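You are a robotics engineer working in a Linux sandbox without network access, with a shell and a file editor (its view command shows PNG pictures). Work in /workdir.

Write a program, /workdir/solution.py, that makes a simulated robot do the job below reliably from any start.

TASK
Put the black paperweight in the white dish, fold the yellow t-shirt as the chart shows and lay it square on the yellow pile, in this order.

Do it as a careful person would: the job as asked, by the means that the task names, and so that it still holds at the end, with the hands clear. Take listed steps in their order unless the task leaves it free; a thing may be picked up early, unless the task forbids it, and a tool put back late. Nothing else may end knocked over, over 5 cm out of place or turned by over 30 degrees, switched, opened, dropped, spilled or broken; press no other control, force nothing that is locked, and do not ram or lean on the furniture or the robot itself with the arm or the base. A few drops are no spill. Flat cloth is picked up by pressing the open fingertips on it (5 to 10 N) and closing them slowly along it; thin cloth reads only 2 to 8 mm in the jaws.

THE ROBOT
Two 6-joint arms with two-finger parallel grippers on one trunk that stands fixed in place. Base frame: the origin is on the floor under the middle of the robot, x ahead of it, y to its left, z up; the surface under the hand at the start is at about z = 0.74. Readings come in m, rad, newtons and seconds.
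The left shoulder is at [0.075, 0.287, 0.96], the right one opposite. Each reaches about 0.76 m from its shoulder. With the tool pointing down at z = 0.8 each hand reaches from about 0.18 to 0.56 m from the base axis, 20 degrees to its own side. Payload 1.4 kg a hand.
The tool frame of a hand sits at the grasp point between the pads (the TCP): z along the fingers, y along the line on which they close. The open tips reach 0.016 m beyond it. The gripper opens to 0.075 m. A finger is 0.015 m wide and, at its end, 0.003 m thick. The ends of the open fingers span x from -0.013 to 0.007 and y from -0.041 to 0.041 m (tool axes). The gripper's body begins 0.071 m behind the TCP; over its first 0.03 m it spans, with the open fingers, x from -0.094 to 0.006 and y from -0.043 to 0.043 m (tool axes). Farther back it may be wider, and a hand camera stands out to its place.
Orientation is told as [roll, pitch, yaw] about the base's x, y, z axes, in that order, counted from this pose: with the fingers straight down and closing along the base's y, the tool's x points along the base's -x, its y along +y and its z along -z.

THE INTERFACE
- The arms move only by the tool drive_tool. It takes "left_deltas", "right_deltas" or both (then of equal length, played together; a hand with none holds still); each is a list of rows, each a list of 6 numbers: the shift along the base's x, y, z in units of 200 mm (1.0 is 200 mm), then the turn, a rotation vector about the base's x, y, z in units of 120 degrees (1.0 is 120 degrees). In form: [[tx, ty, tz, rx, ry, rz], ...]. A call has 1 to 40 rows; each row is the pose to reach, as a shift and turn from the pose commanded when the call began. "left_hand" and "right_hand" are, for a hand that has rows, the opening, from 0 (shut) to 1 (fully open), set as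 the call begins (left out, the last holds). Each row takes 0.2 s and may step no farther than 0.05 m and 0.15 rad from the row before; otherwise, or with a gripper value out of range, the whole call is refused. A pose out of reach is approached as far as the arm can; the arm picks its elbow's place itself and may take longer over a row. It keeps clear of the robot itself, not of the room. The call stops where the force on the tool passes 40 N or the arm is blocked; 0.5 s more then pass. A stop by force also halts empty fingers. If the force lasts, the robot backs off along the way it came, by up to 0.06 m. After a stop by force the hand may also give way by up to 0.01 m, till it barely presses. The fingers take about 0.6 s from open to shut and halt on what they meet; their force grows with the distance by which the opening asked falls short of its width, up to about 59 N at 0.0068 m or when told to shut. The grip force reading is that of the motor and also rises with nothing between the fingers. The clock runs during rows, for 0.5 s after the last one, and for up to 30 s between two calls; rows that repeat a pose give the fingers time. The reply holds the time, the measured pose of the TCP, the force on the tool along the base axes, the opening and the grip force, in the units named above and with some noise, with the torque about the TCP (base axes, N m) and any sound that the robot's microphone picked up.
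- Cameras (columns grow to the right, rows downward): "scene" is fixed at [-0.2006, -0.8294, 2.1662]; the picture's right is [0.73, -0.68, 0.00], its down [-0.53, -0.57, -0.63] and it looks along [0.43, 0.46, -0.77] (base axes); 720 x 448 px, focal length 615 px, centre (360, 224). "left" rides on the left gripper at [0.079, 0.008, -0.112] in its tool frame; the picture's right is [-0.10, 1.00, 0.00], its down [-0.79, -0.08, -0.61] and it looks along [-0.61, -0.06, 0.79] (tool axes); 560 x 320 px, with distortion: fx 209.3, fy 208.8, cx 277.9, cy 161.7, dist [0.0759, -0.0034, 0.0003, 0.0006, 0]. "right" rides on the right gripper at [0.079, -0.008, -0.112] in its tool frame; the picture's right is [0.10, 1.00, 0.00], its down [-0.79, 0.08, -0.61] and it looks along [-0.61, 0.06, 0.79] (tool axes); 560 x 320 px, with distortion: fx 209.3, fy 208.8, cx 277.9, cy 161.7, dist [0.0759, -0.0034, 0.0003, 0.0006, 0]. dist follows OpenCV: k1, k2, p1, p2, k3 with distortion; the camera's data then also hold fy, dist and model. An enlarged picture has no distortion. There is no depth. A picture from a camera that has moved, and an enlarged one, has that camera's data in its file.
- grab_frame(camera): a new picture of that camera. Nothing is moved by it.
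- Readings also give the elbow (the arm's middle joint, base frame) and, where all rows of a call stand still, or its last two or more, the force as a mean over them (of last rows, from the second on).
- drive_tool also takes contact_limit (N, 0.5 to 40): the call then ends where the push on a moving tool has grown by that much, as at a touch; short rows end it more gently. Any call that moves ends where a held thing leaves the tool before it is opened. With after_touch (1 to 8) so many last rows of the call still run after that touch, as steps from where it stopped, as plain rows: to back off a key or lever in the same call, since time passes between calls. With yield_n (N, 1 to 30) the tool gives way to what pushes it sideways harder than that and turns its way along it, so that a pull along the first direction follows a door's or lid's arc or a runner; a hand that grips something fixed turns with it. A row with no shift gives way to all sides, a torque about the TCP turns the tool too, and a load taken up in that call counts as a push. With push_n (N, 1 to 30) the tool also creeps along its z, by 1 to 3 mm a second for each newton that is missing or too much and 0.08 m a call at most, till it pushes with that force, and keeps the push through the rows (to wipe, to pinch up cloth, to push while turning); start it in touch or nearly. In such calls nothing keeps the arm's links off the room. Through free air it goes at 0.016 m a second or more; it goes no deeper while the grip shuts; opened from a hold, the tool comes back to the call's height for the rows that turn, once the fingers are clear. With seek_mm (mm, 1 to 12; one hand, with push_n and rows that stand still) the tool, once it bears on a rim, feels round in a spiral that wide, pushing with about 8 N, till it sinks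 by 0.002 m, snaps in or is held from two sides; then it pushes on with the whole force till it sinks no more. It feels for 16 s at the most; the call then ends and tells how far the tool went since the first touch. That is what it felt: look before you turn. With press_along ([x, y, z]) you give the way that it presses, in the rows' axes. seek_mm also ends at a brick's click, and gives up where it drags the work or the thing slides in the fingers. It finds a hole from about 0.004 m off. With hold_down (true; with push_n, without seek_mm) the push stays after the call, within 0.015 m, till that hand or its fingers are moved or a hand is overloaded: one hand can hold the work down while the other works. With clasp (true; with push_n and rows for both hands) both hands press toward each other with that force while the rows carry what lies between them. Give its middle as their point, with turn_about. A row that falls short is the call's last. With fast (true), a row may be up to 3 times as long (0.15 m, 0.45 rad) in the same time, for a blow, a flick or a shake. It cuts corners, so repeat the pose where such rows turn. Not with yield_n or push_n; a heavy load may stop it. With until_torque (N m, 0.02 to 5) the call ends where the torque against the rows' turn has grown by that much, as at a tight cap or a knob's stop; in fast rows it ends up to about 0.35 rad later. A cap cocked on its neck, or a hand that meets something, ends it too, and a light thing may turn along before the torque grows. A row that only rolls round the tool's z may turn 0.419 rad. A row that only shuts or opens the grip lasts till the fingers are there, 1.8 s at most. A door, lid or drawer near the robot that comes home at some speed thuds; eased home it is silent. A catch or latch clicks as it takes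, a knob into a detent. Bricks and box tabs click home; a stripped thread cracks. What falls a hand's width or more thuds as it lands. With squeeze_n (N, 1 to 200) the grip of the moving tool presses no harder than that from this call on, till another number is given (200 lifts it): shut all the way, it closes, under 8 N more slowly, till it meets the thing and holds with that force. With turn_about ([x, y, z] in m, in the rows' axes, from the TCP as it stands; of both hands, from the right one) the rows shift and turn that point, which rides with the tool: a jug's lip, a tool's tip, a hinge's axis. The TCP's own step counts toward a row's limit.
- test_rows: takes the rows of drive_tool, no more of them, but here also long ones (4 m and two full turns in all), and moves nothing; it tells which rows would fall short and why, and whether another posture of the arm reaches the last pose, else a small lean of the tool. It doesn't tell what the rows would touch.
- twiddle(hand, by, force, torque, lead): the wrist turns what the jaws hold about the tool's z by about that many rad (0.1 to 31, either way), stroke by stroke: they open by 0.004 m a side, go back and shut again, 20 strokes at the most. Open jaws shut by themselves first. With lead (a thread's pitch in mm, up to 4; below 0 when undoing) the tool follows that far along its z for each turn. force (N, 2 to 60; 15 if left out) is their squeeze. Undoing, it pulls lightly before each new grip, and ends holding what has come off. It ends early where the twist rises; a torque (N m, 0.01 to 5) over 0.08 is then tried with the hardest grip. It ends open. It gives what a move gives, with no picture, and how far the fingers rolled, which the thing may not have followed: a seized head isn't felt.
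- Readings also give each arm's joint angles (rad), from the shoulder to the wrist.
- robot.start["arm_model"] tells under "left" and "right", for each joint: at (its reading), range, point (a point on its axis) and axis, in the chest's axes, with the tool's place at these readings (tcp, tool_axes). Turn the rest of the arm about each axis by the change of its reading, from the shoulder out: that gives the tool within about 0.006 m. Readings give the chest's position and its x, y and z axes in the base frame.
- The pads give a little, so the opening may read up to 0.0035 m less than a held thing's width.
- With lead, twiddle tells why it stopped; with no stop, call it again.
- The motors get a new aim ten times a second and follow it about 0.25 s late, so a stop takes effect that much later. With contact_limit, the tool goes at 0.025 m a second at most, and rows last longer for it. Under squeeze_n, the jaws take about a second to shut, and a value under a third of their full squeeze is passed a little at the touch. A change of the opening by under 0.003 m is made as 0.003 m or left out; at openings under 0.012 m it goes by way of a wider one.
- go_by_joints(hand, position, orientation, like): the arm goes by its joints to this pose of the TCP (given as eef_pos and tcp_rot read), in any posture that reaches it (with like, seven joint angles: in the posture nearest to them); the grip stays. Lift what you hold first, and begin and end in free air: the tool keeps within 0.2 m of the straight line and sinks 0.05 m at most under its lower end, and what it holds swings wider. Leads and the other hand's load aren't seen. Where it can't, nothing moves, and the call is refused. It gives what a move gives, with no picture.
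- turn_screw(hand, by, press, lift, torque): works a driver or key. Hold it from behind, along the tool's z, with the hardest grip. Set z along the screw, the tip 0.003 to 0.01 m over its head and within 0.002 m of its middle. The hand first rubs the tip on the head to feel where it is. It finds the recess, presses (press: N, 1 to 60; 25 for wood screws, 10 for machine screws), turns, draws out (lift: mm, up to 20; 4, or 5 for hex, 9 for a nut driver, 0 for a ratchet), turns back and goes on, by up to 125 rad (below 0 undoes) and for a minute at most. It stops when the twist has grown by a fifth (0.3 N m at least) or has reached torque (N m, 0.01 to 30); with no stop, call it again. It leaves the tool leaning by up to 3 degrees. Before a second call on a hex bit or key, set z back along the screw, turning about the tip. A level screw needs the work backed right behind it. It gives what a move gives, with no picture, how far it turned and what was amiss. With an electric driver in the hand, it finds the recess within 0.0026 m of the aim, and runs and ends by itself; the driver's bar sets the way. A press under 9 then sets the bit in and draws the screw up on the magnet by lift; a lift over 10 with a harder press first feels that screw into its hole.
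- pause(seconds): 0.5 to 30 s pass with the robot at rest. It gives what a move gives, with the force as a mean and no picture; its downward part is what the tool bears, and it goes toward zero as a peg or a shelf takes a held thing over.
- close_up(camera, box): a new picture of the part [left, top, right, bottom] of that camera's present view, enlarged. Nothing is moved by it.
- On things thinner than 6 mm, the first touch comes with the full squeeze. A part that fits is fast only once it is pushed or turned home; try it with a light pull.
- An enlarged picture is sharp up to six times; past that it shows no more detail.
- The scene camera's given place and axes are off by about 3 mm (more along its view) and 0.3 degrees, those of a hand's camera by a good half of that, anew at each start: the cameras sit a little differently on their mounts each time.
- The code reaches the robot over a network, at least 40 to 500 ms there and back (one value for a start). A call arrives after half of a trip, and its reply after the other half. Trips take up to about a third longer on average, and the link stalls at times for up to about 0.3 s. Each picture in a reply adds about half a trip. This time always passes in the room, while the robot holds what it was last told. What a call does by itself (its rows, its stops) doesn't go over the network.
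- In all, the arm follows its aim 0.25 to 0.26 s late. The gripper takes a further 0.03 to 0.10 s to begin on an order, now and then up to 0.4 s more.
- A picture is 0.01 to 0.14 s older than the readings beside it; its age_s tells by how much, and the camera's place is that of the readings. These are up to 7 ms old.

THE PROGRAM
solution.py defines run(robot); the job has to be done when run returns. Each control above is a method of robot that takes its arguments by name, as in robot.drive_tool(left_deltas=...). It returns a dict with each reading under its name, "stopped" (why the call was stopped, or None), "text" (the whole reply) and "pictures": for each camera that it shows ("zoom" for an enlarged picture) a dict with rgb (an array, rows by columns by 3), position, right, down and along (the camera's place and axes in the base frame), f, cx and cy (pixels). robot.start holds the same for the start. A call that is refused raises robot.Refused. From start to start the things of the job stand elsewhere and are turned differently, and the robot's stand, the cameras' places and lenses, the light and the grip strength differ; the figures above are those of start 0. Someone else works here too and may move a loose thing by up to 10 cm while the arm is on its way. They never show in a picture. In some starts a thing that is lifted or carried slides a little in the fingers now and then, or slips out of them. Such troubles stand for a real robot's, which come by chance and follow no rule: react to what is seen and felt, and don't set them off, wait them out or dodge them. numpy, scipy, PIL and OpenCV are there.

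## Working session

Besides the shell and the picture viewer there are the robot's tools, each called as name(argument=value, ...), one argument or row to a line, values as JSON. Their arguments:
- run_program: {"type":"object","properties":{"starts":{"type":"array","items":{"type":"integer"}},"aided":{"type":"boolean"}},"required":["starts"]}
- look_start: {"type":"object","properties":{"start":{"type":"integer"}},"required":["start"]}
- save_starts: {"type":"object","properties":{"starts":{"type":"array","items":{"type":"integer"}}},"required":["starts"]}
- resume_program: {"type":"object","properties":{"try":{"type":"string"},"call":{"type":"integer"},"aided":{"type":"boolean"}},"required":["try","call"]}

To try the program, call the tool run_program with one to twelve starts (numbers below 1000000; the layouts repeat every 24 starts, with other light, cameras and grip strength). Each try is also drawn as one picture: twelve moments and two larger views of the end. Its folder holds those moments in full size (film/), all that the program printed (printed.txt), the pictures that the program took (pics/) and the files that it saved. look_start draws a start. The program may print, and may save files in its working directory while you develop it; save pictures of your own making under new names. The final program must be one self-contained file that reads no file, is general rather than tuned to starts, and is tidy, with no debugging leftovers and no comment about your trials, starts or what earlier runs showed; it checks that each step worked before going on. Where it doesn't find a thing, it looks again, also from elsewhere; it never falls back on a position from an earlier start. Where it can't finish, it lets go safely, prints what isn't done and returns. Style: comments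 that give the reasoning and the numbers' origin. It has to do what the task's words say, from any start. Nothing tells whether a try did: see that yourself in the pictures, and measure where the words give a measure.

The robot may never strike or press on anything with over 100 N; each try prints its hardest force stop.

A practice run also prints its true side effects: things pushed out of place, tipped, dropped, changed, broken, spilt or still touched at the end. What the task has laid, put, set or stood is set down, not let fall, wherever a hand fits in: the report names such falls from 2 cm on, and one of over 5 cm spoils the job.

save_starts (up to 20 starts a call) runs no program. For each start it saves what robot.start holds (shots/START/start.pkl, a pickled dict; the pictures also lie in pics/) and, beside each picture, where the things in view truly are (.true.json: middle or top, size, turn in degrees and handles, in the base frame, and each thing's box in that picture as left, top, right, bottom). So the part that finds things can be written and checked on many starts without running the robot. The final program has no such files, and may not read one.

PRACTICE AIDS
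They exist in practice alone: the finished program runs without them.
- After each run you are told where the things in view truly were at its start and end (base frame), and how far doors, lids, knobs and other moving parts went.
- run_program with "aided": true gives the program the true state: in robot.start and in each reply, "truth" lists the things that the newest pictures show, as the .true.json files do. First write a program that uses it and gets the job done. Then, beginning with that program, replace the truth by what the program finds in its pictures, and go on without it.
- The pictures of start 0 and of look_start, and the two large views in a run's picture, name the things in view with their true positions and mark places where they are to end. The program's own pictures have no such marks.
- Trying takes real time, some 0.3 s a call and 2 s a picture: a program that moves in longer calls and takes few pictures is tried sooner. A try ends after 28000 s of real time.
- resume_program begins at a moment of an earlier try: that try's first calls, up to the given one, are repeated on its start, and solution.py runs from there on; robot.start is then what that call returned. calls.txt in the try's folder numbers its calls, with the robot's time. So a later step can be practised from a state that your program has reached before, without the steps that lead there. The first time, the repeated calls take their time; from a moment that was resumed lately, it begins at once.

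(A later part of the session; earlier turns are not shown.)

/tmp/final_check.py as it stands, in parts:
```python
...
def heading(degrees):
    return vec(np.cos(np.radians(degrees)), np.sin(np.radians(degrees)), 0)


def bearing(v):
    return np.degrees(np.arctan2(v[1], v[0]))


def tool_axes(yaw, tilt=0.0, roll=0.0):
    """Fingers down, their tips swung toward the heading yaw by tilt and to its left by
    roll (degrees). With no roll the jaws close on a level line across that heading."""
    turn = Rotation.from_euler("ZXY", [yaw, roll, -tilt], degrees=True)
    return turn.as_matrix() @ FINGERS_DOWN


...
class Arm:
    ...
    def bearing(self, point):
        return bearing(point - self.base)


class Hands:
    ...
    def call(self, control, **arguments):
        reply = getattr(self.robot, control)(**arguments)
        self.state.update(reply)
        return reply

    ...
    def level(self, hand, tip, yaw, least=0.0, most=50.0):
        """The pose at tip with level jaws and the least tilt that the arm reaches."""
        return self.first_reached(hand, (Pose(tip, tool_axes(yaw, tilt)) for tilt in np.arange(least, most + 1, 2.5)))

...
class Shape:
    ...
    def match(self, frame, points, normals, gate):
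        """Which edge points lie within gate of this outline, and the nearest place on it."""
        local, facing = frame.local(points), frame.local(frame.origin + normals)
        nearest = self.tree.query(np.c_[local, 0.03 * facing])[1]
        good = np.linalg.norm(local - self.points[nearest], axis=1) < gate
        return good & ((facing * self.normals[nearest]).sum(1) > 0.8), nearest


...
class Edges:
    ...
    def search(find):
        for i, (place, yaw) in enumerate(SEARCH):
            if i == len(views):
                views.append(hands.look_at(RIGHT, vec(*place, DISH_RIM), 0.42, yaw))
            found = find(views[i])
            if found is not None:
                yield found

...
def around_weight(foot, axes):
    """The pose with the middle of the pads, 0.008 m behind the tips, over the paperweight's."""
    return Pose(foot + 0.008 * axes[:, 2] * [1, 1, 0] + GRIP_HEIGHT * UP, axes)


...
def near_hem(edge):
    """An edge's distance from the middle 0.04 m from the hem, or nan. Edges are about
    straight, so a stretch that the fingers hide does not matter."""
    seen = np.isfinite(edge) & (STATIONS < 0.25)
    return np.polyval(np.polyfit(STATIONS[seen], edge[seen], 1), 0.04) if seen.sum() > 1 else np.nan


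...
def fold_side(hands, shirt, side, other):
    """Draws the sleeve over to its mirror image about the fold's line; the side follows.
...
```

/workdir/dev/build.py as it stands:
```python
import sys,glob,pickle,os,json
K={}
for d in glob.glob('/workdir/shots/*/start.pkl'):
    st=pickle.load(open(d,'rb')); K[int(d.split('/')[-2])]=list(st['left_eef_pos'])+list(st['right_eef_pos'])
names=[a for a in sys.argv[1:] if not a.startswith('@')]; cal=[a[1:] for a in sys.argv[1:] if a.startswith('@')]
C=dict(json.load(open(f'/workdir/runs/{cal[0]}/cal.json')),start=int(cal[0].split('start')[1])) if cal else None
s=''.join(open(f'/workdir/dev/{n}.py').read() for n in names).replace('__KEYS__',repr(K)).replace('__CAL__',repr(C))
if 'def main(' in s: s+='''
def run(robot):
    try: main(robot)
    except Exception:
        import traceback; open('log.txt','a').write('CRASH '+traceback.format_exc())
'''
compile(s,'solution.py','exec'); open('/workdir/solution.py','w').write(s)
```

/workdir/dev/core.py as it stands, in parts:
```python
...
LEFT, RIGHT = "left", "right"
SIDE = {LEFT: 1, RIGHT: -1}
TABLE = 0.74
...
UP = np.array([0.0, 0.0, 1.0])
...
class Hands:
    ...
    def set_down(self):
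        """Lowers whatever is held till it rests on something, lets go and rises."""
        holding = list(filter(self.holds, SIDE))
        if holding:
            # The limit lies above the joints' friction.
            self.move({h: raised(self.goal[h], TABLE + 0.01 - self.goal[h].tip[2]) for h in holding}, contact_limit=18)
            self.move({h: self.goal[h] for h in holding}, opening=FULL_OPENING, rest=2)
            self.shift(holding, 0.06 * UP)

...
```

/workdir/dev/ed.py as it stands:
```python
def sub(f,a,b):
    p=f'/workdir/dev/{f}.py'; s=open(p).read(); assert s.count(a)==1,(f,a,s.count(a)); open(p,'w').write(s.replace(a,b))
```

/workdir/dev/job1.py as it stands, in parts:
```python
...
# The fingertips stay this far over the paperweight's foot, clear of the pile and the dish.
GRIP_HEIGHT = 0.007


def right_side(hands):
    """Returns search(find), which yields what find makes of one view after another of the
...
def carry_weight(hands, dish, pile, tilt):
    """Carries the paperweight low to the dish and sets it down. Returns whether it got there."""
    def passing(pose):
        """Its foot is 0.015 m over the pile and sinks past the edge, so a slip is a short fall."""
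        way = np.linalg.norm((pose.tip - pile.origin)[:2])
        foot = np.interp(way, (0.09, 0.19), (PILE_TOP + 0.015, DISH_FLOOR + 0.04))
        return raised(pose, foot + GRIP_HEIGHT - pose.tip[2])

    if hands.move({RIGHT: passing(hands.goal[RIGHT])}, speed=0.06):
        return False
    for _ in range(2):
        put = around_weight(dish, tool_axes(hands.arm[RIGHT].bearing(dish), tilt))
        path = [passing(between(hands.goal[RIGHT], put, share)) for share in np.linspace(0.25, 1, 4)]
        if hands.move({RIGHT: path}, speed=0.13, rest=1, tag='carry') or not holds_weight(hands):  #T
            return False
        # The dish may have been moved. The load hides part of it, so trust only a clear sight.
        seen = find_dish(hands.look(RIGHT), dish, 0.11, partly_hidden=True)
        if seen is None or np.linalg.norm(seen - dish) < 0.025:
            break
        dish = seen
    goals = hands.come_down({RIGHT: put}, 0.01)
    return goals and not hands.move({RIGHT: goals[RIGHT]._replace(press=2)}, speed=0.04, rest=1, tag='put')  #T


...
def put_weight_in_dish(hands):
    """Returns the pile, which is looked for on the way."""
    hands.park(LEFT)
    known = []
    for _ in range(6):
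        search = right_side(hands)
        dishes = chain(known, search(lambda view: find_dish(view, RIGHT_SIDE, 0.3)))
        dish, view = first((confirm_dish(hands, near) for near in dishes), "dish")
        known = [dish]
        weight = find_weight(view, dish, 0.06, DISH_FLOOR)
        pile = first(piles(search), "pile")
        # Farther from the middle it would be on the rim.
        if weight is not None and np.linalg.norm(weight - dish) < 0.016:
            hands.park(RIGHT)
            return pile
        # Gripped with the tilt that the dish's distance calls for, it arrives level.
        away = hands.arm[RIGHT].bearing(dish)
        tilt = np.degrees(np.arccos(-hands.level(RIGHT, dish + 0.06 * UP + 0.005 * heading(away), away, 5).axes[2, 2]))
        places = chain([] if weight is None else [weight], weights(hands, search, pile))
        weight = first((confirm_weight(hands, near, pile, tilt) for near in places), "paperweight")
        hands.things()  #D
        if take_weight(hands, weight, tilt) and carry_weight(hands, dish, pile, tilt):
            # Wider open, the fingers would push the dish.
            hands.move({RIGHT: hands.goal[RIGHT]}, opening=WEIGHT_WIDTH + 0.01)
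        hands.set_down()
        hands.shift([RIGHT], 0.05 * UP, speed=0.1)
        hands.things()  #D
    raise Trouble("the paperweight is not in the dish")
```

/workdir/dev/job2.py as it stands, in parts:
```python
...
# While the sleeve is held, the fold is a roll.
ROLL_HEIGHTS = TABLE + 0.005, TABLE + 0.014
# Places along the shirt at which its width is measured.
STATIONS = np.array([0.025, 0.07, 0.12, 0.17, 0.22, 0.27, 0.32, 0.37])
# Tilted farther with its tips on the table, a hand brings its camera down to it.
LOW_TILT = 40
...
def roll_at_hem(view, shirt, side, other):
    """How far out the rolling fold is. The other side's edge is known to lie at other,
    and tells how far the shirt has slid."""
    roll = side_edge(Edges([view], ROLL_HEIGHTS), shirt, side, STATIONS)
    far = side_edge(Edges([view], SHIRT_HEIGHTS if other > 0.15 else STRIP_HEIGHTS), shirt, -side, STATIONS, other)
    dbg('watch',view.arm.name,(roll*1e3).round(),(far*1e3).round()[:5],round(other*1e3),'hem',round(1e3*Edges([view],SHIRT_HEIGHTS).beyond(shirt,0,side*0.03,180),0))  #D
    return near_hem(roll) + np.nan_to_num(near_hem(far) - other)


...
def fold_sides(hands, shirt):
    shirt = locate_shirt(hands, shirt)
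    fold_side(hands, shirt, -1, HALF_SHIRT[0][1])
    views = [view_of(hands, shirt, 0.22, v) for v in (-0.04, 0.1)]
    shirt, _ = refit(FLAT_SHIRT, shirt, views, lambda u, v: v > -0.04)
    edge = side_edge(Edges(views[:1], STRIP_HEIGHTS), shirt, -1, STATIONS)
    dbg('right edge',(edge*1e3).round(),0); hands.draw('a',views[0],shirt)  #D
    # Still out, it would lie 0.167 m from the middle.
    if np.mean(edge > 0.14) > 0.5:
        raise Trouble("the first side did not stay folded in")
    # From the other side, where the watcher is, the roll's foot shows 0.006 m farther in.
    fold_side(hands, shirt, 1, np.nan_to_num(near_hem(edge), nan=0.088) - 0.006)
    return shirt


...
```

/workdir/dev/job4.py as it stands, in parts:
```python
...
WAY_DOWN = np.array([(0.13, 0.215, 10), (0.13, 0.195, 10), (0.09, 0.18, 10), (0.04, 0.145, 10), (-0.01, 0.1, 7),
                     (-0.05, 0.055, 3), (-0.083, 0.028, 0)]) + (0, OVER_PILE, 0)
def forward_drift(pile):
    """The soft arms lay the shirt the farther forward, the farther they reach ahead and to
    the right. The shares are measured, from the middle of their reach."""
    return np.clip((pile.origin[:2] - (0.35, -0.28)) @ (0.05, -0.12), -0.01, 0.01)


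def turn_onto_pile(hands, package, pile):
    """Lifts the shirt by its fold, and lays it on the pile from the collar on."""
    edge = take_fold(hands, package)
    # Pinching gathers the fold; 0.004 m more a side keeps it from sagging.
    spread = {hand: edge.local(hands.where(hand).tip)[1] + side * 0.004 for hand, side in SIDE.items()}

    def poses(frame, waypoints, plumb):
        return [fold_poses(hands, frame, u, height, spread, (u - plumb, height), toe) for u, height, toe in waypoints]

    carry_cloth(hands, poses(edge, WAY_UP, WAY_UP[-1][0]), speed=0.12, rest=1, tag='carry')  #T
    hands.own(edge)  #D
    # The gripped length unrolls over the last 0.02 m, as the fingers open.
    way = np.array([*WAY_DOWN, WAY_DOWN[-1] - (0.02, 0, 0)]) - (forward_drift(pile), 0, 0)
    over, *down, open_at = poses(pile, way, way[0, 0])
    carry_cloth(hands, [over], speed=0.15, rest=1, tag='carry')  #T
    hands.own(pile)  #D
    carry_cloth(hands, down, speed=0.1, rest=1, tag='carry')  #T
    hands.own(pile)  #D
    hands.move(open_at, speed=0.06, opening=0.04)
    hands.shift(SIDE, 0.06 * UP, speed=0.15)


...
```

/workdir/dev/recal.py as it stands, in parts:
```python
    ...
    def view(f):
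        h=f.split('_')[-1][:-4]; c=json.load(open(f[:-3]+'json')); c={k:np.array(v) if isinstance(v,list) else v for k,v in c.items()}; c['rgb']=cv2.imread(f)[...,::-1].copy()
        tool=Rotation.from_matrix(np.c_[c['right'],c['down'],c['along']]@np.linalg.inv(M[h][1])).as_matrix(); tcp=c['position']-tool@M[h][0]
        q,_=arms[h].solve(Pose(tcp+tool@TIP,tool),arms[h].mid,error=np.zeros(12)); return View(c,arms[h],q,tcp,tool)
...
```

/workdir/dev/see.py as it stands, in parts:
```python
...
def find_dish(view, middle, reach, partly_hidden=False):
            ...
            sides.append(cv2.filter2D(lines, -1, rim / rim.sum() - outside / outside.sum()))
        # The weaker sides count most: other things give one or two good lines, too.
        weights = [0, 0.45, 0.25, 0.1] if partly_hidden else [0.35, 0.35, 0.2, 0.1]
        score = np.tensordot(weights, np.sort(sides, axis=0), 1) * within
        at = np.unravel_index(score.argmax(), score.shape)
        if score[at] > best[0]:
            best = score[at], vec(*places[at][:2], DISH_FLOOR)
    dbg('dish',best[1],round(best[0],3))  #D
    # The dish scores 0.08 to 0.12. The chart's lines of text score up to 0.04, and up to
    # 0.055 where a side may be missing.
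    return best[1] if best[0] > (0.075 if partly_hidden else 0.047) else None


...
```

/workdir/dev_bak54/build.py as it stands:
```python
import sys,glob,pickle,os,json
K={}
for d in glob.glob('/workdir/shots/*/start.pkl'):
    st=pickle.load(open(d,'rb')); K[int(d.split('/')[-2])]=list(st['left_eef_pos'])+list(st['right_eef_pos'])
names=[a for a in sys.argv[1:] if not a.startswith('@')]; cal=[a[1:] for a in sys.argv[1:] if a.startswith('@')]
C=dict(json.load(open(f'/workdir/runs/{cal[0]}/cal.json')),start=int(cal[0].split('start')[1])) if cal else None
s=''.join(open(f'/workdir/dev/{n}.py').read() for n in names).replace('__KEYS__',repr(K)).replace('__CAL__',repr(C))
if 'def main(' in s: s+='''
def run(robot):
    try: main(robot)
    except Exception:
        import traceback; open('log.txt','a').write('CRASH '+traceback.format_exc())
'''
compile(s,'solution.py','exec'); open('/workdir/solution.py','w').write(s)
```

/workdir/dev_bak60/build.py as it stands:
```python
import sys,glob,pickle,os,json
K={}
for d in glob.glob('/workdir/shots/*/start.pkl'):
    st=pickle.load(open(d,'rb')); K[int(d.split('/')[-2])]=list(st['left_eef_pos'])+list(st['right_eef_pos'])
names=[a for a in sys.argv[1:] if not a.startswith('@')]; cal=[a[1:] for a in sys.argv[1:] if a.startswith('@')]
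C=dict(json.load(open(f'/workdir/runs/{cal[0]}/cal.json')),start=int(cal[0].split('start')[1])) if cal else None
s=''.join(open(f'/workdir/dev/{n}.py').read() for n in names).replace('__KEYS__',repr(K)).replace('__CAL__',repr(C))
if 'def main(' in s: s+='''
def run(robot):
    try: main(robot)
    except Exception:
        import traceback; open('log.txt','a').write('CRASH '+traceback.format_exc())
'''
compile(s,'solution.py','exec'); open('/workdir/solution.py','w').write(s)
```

```bash
cd /workdir; cat > /tmp/d6.py <<'EOF'
import glob,re,numpy as np
ST=np.array([0.025,0.07,0.12,0.17,0.22,0.27,0.32,0.37])
def arr(s): return np.array([float(x) for x in s.split()])
def nh(e):
    s=ST[:len(e)]; ok=np.isfinite(e)&(s<0.25)
    return np.polyval(np.polyfit(s[ok],e[ok],1),0.04) if ok.sum()>1 else np.nan
R=[]
for p in sorted(glob.glob('/workdir/runs/0[5-7]*_start*/log.txt')):
    if int(p[14:17])<52: continue
    L=open(p).read().split('\n'); last=None; first=None; n=0; row={}
    for l in L:
        m=re.match(r'\s+watch (\w+) \[(.*?)\] \[(.*?)\] (\d+)',l)
        if m: last=(m[1],nh(arr(m[2])),nh(arr(m[3]))-int(m[4])); n+=1; first=first or last
        m=re.match(r'\s+right edge \[(.*?)\]',l)
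        if m and last: row['a']=(last,first,n,nh(arr(m[1]))); last=first=None; n=0
        m=re.match(r'\s+strip \[(.*?)\] \[(.*?)\] \[(.*?)\]',l)
        if m and last and 'b' not in row: row['b']=(last,first,n,nh(arr(m[3])))
        m=re.search(r'VERDICT laid.*own (\[\[.*\]\])',l)
        if m: row['own']=eval(m[1])
    if 'a' in row and 'b' in row: R.append((p[14:-8],row))
X=[]
for p,r in R:
    a,b=r['a'],r['b']
    X.append([a[0][0]=='right',a[0][1],a[0][2],a[1][2],a[2],a[3],b[0][0]=='right',b[0][1],b[0][2],b[2],b[3]]+([r['own'][0][1],r['own'][1][1]] if 'own' in r else [np.nan]*2))
X=np.array(X,float); np.set_printoptions(precision=0,suppress=True,linewidth=200)
for (p,_),x in zip(R,X):
    if p[:3] in('071','060'): print(p,x)
np.set_printoptions(precision=2)
for w in 0,1:
    Y=X[(X[:,0]==w)&np.isfinite(X[:,[1,2,5]]).all(1)]
    A=np.c_[np.ones(len(Y)),Y[:,1]-80,Y[:,2]]; c=np.linalg.lstsq(A,Y[:,5]-80,rcond=None)[0]
    print('first side, right watcher' if w else 'first side, left watcher',len(Y),c,'res',(Y[:,5]-80-A@c).std().round(1),'now',(Y[:,5]-Y[:,1]-Y[:,2]).mean().round(1),(Y[:,5]-Y[:,1]-Y[:,2]).std().round(1),'noslide',(Y[:,5]-Y[:,1]).mean().round(1),(Y[:,5]-Y[:,1]).std().round(1))
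EOF
python3 /tmp/d6.py
```

```text
060_start100 [  0.  89.  -6.  -5.   3.  83.   1.  81.  -5.   3. 156.  36. -41.]
060_start101 [  1.  91.  -8.  -6.   4.  89.   1.  85.  -1.   6. 171.  57. -57.]
060_start102 [  1.  84.  -0.   1.   3.  87.   1.  79.   0.   4. 161.  41. -59.]
060_start103 [  0.  82.  -8.  -8.   1.  71.   1.  82.   2.   3. 151.  67. -21.]
060_start104 [  1.  85.  -2.  -2.   3.  84.   1.  76.  -2.   2. 156.  39. -32.]
060_start105 [  1.  85.  -1.   1.   3.  85.   1.  84.  -2.   6. 163.  49. -50.]
060_start106 [  0.  90.  -8.  -6.   3.  81.   1.  82.  -4.   4. 155.  44. -61.]
060_start107 [  1.  80.   1.   1.   4.  84.   1.  87.  -1.   2. 170.  51. -42.]
060_start96 [  1.  78.  -3.  -2.   5.  80.   1.  75.  -1.   4. 150.  55. -32.]
060_start97 [  1.  89.  -3.   2.   3.  94.   1.  87.  -5.   2. 177.  59. -25.]
060_start98 [  1.  81.   3.   4.   4.  84.   1.  85.  -2.   6. 164.  47. -65.]
060_start99 [  1.  86.  -2.  -2.   3.  86.   1.  85.  -1.   3. 166.  54. -49.]
071_start36 [  1.  91.  -9.  -7.   5.  95.   1.  88.  -2.   5. 183.  74. -59.]
071_start37 [  1.  88.  -3.  -3.   1.  98.   1.  72.   3.   5. 170.  88. -50.]
071_start38 [  1.  86.   0.   2.   4.  93.   1.  86.  -4.   2. 176.  80. -69.]
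071_start39 [  1.  93.  -6.  -5.   4.  99.   1.  89.  -1.   2. 186. 105. -64.]
071_start40 [  0. 103. -10.  -6.   6.  84.   1.  87.  -1.   1. 170.  47. -51.]
071_start41 [  1.  81.   2.   1.   5.  87.   1.  89.  -1.   2. 171.  34. -39.]
071_start42 [  1.  80.  -4.   1.   4.  80.   1.  84.  -1.   3. 163.  62. -62.]
071_start43 [  1.  80.   1.   1.   5.  84.   1.  85.  -1.   2. 168.  47. -48.]
071_start44 [  0.  82.  -5.  -5.   2.  78.   1.  90.  -6.   1. 162.  44. -71.]
071_start45 [  1.  90.  -8.  -7.   4.  95.   1.  88.  -1.   2. 182.  71. -57.]
071_start46 [  1.  85.   0.  -0.   4.  90.   1.  80.  -1.   3. 164.  45. -39.]
071_start47 [  1.  90.  -2.  -4.   2.  96.   1.  90.  -4.   2. 177.  60. -54.]
first side, left watcher 14 [4.55 0.97 1.64] res 2.7 now -0.5 2.8 noslide -8.0 3.5
first side, right watcher 46 [4.39 1.26 0.74] res 3.3 now 6.9 3.9 noslide 4.4 4.0
```

```bash
cd /workdir; rm -rf dev_bak71; cp -r dev dev_bak71; cd dev; cat > e34.py <<'EOF'
from ed import sub
sub('core','''        """Lowers whatever is held till it rests on something, lets go and rises."""
        holding''','''        """Lowers whatever is held till it rests on something, lets go and rises."""
        if any(self.shut.values()):
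            # Jaws that have just lost their load take about a second to shut.
            self.call("pause", seconds=1.5)
        holding''')
sub('see','''    # The dish scores 0.08 to 0.12. The chart's lines of text score up to 0.04, and up to
    # 0.055 where a side may be missing.
    return best[1] if best[0] > (0.075 if partly_hidden else 0.047) else None''','''    # The dish scores 0.08 to 0.12 and the chart's lines of text up to 0.04. Where a side
    # may be missing, a place beside the true one scores up to 0.08.
    return best[1] if best[0] > (0.085 if partly_hidden else 0.047) else None''')
sub('job1','''        put = around_weight(dish, tool_axes(hands.arm[RIGHT].bearing(dish), tilt))
''','''        away = hands.arm[RIGHT].bearing(dish)
        put = around_weight(dish + LOADED_SHORT * heading(away), tool_axes(away, tilt))
''')
sub('job1','''np.linalg.norm(seen - dish) < 0.025:''','''np.linalg.norm(seen - dish) < 0.012:''')
sub('job1','''GRIP_HEIGHT = 0.007
''','''GRIP_HEIGHT = 0.007
# Stretched out to the dish with the load, the arm ends this much short of its goal.
LOADED_SHORT = 0.005
''')
sub('job1','''        # Farther from the middle it would be on the rim.
        if weight is not None and np.linalg.norm(weight - dish) < 0.016:''','''        # The dish leaves it 0.018 m of play; leaning on the near rim, it seems 0.015 m off.
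        if weight is not None and np.linalg.norm(weight - dish) < 0.013:''')
sub('job1','''        tilt = np.degrees(np.arccos(-hands.level(RIGHT, dish + 0.06 * UP + 0.005 * heading(away), away, 5).axes[2, 2]))
''','''        over_dish = hands.level(RIGHT, dish + 0.06 * UP + (LOADED_SHORT + 0.005) * heading(away), away, 5)
        tilt = np.degrees(np.arccos(-over_dish.axes[2, 2]))
''')
sub('job2','''ROLL_HEIGHTS = TABLE + 0.005, TABLE + 0.014
''','''ROLL_HEIGHTS = TABLE + 0.005, TABLE + 0.014
# From its own side a fold shows its foot, which lies this much farther in than its bulge.
FOOT_INSET = 0.006
''')
sub('job2','''    return near_hem(roll) + np.nan_to_num(near_hem(far) - other)''','''    return near_hem(roll) + FOOT_INSET * (SIDE[view.arm.name] == side) + np.nan_to_num(near_hem(far) - other)''')
sub('job2','''    # From the other side, where the watcher is, the roll's foot shows 0.006 m farther in.
    fold_side(hands, shirt, 1, np.nan_to_num(near_hem(edge), nan=0.088) - 0.006)''','''    fold_side(hands, shirt, 1, np.nan_to_num(near_hem(edge), nan=0.088) - FOOT_INSET)''')
sub('job4','''    way = np.array([*WAY_DOWN, WAY_DOWN[-1] - (0.02, 0, 0)]) - (forward_drift(pile), 0, 0)
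''','''    way = np.array([*WAY_DOWN, WAY_DOWN[-1] - (0.02, 0, 0)]) - (forward_drift(pile), 0, 0)
    # Even leant, the left wrist is too near the stand with the fold at an x under 0.205 m.
    way[-1, 0] = max(way[-1, 0], 0.205 - pile(0, spread[LEFT])[0])
''')
EOF
PYTHONPATH=. python3 e34.py; cat ed.py; cd ..; python3 dev/final.py /tmp/final_try.py; cat dev/dry.py | head -70; grep -h "tilt\b" /dev/null
```

```text
def sub(f,a,b):
    p=f'/workdir/dev/{f}.py'; s=open(p).read(); assert s.count(a)==1,(f,a,s.count(a)); open(p,'w').write(s.replace(a,b))
unused arg everywhere v
unused def run
1472 lines
"""Kinematic dry run of the whole job over made-up layouts: finds poses out of reach."""
import sys,glob,json,traceback
import numpy as np
src=''.join(open(f'/workdir/dev/{n}.py').read() for n in 'core see job1 job2 job3 job4'.split())
src='\n'.join(l for l in src.split('\n') if not l.rstrip().endswith('#D'))
exec(src)
for l in open('/workdir/dev/dbg.py'):
    if l.startswith('P='): exec(l)
class Fake(Hands):
    def __init__(s,c):
        s.arm={k:Arm(k,c['model'][k],vec(0,0,0.96)) for k in SIDE}; s.aim={k:s.arm[k].zero.copy() for k in SIDE}; s.goal={}; s.shut=dict.fromkeys(SIDE,False); s.op={}; s.notes=[]; s.stage=''
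        for k in SIDE: s.arm[k].error=np.array(c['error'][k]); s.goal[k]=Pose(*s.arm[k].true_pose(s.aim[k])[:2])
        s.thick=0.0065
    def where(s,h): return s.goal[h]
    def opening(s,h): return s.thick if s.shut[h] else s.op.get(h,0.075)
    def look(s,h): return None
    def move(s,paths,opening=None,**k):
        for h,path in paths.items():
            worst=0; low=1
            for p in [path] if isinstance(path,Pose) else path:
                a=s.goal[h]; n=max(1,int(max(np.linalg.norm(p.tip-a.tip),0.25*np.linalg.norm(turn_between(a.axes,p.axes)))/0.04))
                for i in range(n):
                    w=between(a,p,(i+1)/n); s.aim[h],m=s.arm[h].solve(w,s.aim[h]); t,ax,_=s.arm[h].true_pose(s.aim[h])
                    worst=max(worst,np.linalg.norm(t-w.tip),0.1*np.linalg.norm(turn_between(ax,w.axes)))
                s.goal[h]=p
                if p.tip[0]<0.195: s.notes.append(f'NEAR {sys._getframe(1).f_code.co_name}/{sys._getframe(2).f_code.co_name} {h[0]} {p.tip.round(2)}')
            if worst>0.008: s.notes.append(f'{sys._getframe(1).f_code.co_name}/{sys._getframe(2).f_code.co_name} {h[0]} {worst*1e3:.0f}')
            if opening is not None: s.shut[h]=opening==0; s.op[h]=opening
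class Edges:
    def __init__(s,*a): pass
    def beyond(s,f,u,v,facing,*a,**k): return 0.01*(abs(u-0.08)<1e-6) if a else 0.0
def refit(shape,frame,*a,**k): return frame,1.0
def locate_shirt(h,S): view_of(h,S,0.22); return S
def locate_strip(h,S): view_of(h,S,0.22); return S,0.0
def locate_package(h,S): view_of(h,S,0,0); return S
def locate_pile(h,Q): view_of_pile(h,Q); return Q
def print_offset(*a): return vec(-0.02,-0.02)
def roll_at_hem(*a): return np.nan
def side_edge(e,f,side,st,near=0): return np.full(len(st),0.088)
def job(c,S,Q,dish):
    b=Fake(c)
    def stage(f):
        try: return f()
        except Trouble as e: b.notes.append('TROUBLE '+str(e)+' '+'/'.join(x.name for x in traceback.extract_tb(e.__traceback__)[2:]))
    def surv():
        b.travel({LEFT: b.level(LEFT, vec(0.38, 0.24, 0.94), -75),RIGHT: b.level(RIGHT, vec(0.36, -0.14, 0.94), 80)})
        for u, v, height, turn, tilt in (0.27, 0.19, 0.13, -40, 0), (0.12, 0.15, 0.16, 30, -5), (0.09, 0.16, 0.09, -40, -10):
            goals = {}
            for hand, side in SIDE.items():
                tip = np.maximum(S(u, side * v, height), (0.27, -1, 0)); goals[hand] = b.level(hand, tip, b.arm[hand].bearing(tip) + side * turn, tilt)
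            b.travel(goals)
    def weight():
        b.park(LEFT); away=b.arm[RIGHT].bearing(dish); b.look_at(RIGHT,dish,0.25,away)
        tilt=np.degrees(np.arccos(-b.level(RIGHT, dish + 0.06 * UP + 0.005 * heading(away), away, 5).axes[2, 2]))
        w=Q(-0.018,0.004,OVER_PILE); b.look_at(RIGHT,Q(0,0,OVER_PILE),0.28,b.arm[RIGHT].bearing(Q.origin)); b.look_at(RIGHT,w,0.2,b.arm[RIGHT].bearing(w),tilt)
        b.thick=0.046; take_weight(b,w,tilt); globals()['find_dish']=lambda *a,**k:None; carry_weight(b,dish,Q,tilt); b.thick=0.0065; b.park(RIGHT)
    stage(surv); stage(weight); stage(lambda:fold_sides(b,S)); F=stage(lambda:fold_hem(b,S))
    F=F and stage(lambda:spin(b,F,Q))
    if F: stage(lambda:(b.park(LEFT),locate_pile(b,Q),turn_onto_pile(b,F,Q),b.park(LEFT),square_up(b,Q)))
    return b.notes
if __name__=='__main__':
    rng=np.random.default_rng(int(sys.argv[1])); cals=[json.load(open(f)) for f in sorted(glob.glob('/workdir/runs/05[23]_start*/cal.json'))]
    for i in range(int(sys.argv[2])):
        t=rng.choice([0,0.05,0.1]); c=cals[rng.integers(len(cals))]
        S=Frame(t+rng.uniform(0.15,0.205),rng.choice([-0.01,0.02,0.06,0.1,0.15,0.19,0.22]),rng.uniform(-5,5))
        Q=Frame(t+rng.uniform(0.295,0.33),rng.choice([-0.24,-0.26,-0.3,-0.35,-0.39]),rng.uniform(-8,8))
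        dish=vec(Q.origin[0]+rng.uniform(0.19,0.28),rng.uniform(-0.42,-0.15),DISH_FLOOR)
        print(np.r_[S.origin[:2],S.yaw].round(2),np.r_[Q.origin[:2],Q.yaw].round(2),dish[:2].round(2),job(c,S,Q,dish),flush=True)
```

```bash
cd /workdir; sed -i 's/dish + 0.06 \* UP + 0.005 \* heading(away)/dish + 0.06 * UP + 0.01 * heading(away)/' dev/dry.py; timeout 400 python3 dev/dry.py 5 14 2>&1 | cut -c1-260; python3 dev/build.py core see dbg job1 job2 job3 job4 job5
```

```text
[ 0.29  0.1  -2.14] [ 0.4  -0.3  -1.87] [ 0.62 -0.41] ['shift/let_go r 8', 'shift/let_go r 12', 'travel/park r 13']
[ 0.2   0.02 -2.65] [ 0.31 -0.35  7.59] [ 0.58 -0.19] []
[ 0.18  0.15 -4.39] [ 0.31 -0.35 -3.66] [ 0.58 -0.4 ] ['shift/let_go r 9', 'travel/park r 9']
[0.25 0.06 3.95] [ 0.38 -0.26 -7.7 ] [ 0.63 -0.42] ['shift/let_go r 12', 'travel/park r 12']
[ 0.17  0.22 -1.75] [ 0.32 -0.26 -2.94] [ 0.53 -0.23] ['shift/let_go r 10', 'travel/park r 10']
[ 0.24  0.19 -1.8 ] [ 0.37 -0.26  0.11] [ 0.61 -0.36] []
[0.3  0.22 3.45] [ 0.41 -0.24  7.22] [ 0.63 -0.17] ['shift/let_go r 10', 'shift/let_go r 12', 'travel/park r 12']
[0.16 0.06 1.74] [ 0.32 -0.35 -0.58] [ 0.53 -0.25] ['shift/let_go r 9', 'travel/park r 9']
[ 0.24  0.19 -1.23] [ 0.37 -0.35 -4.9 ] [ 0.6 -0.2] ['shift/let_go r 11', 'shift/let_go r 14', 'travel/park r 14']
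[ 0.29 -0.01  4.41] [ 0.43 -0.35  3.58] [ 0.69 -0.38] ['shift/let_go r 8', 'travel/park r 9']
[0.25 0.22 0.53] [ 0.36 -0.3   7.34] [ 0.58 -0.31] ['shift/let_go r 9', 'shift/let_go r 12', 'travel/park r 12']
[0.17 0.06 4.35] [ 0.33 -0.35 -2.76] [ 0.61 -0.37] ['travel/park r 8', 'shift/let_go r 11', 'shift/let_go r 15', 'travel/park r 16']
[ 0.26  0.15 -4.27] [ 0.43 -0.3   5.26] [ 0.63 -0.28] ['shift/let_go r 9', 'shift/let_go r 13', 'travel/park r 13']
[ 0.28  0.1  -3.94] [ 0.43 -0.3  -3.54] [ 0.66 -0.4 ] ['shift/let_go r 9', 'shift/let_go r 13', 'travel/park r 13']
```

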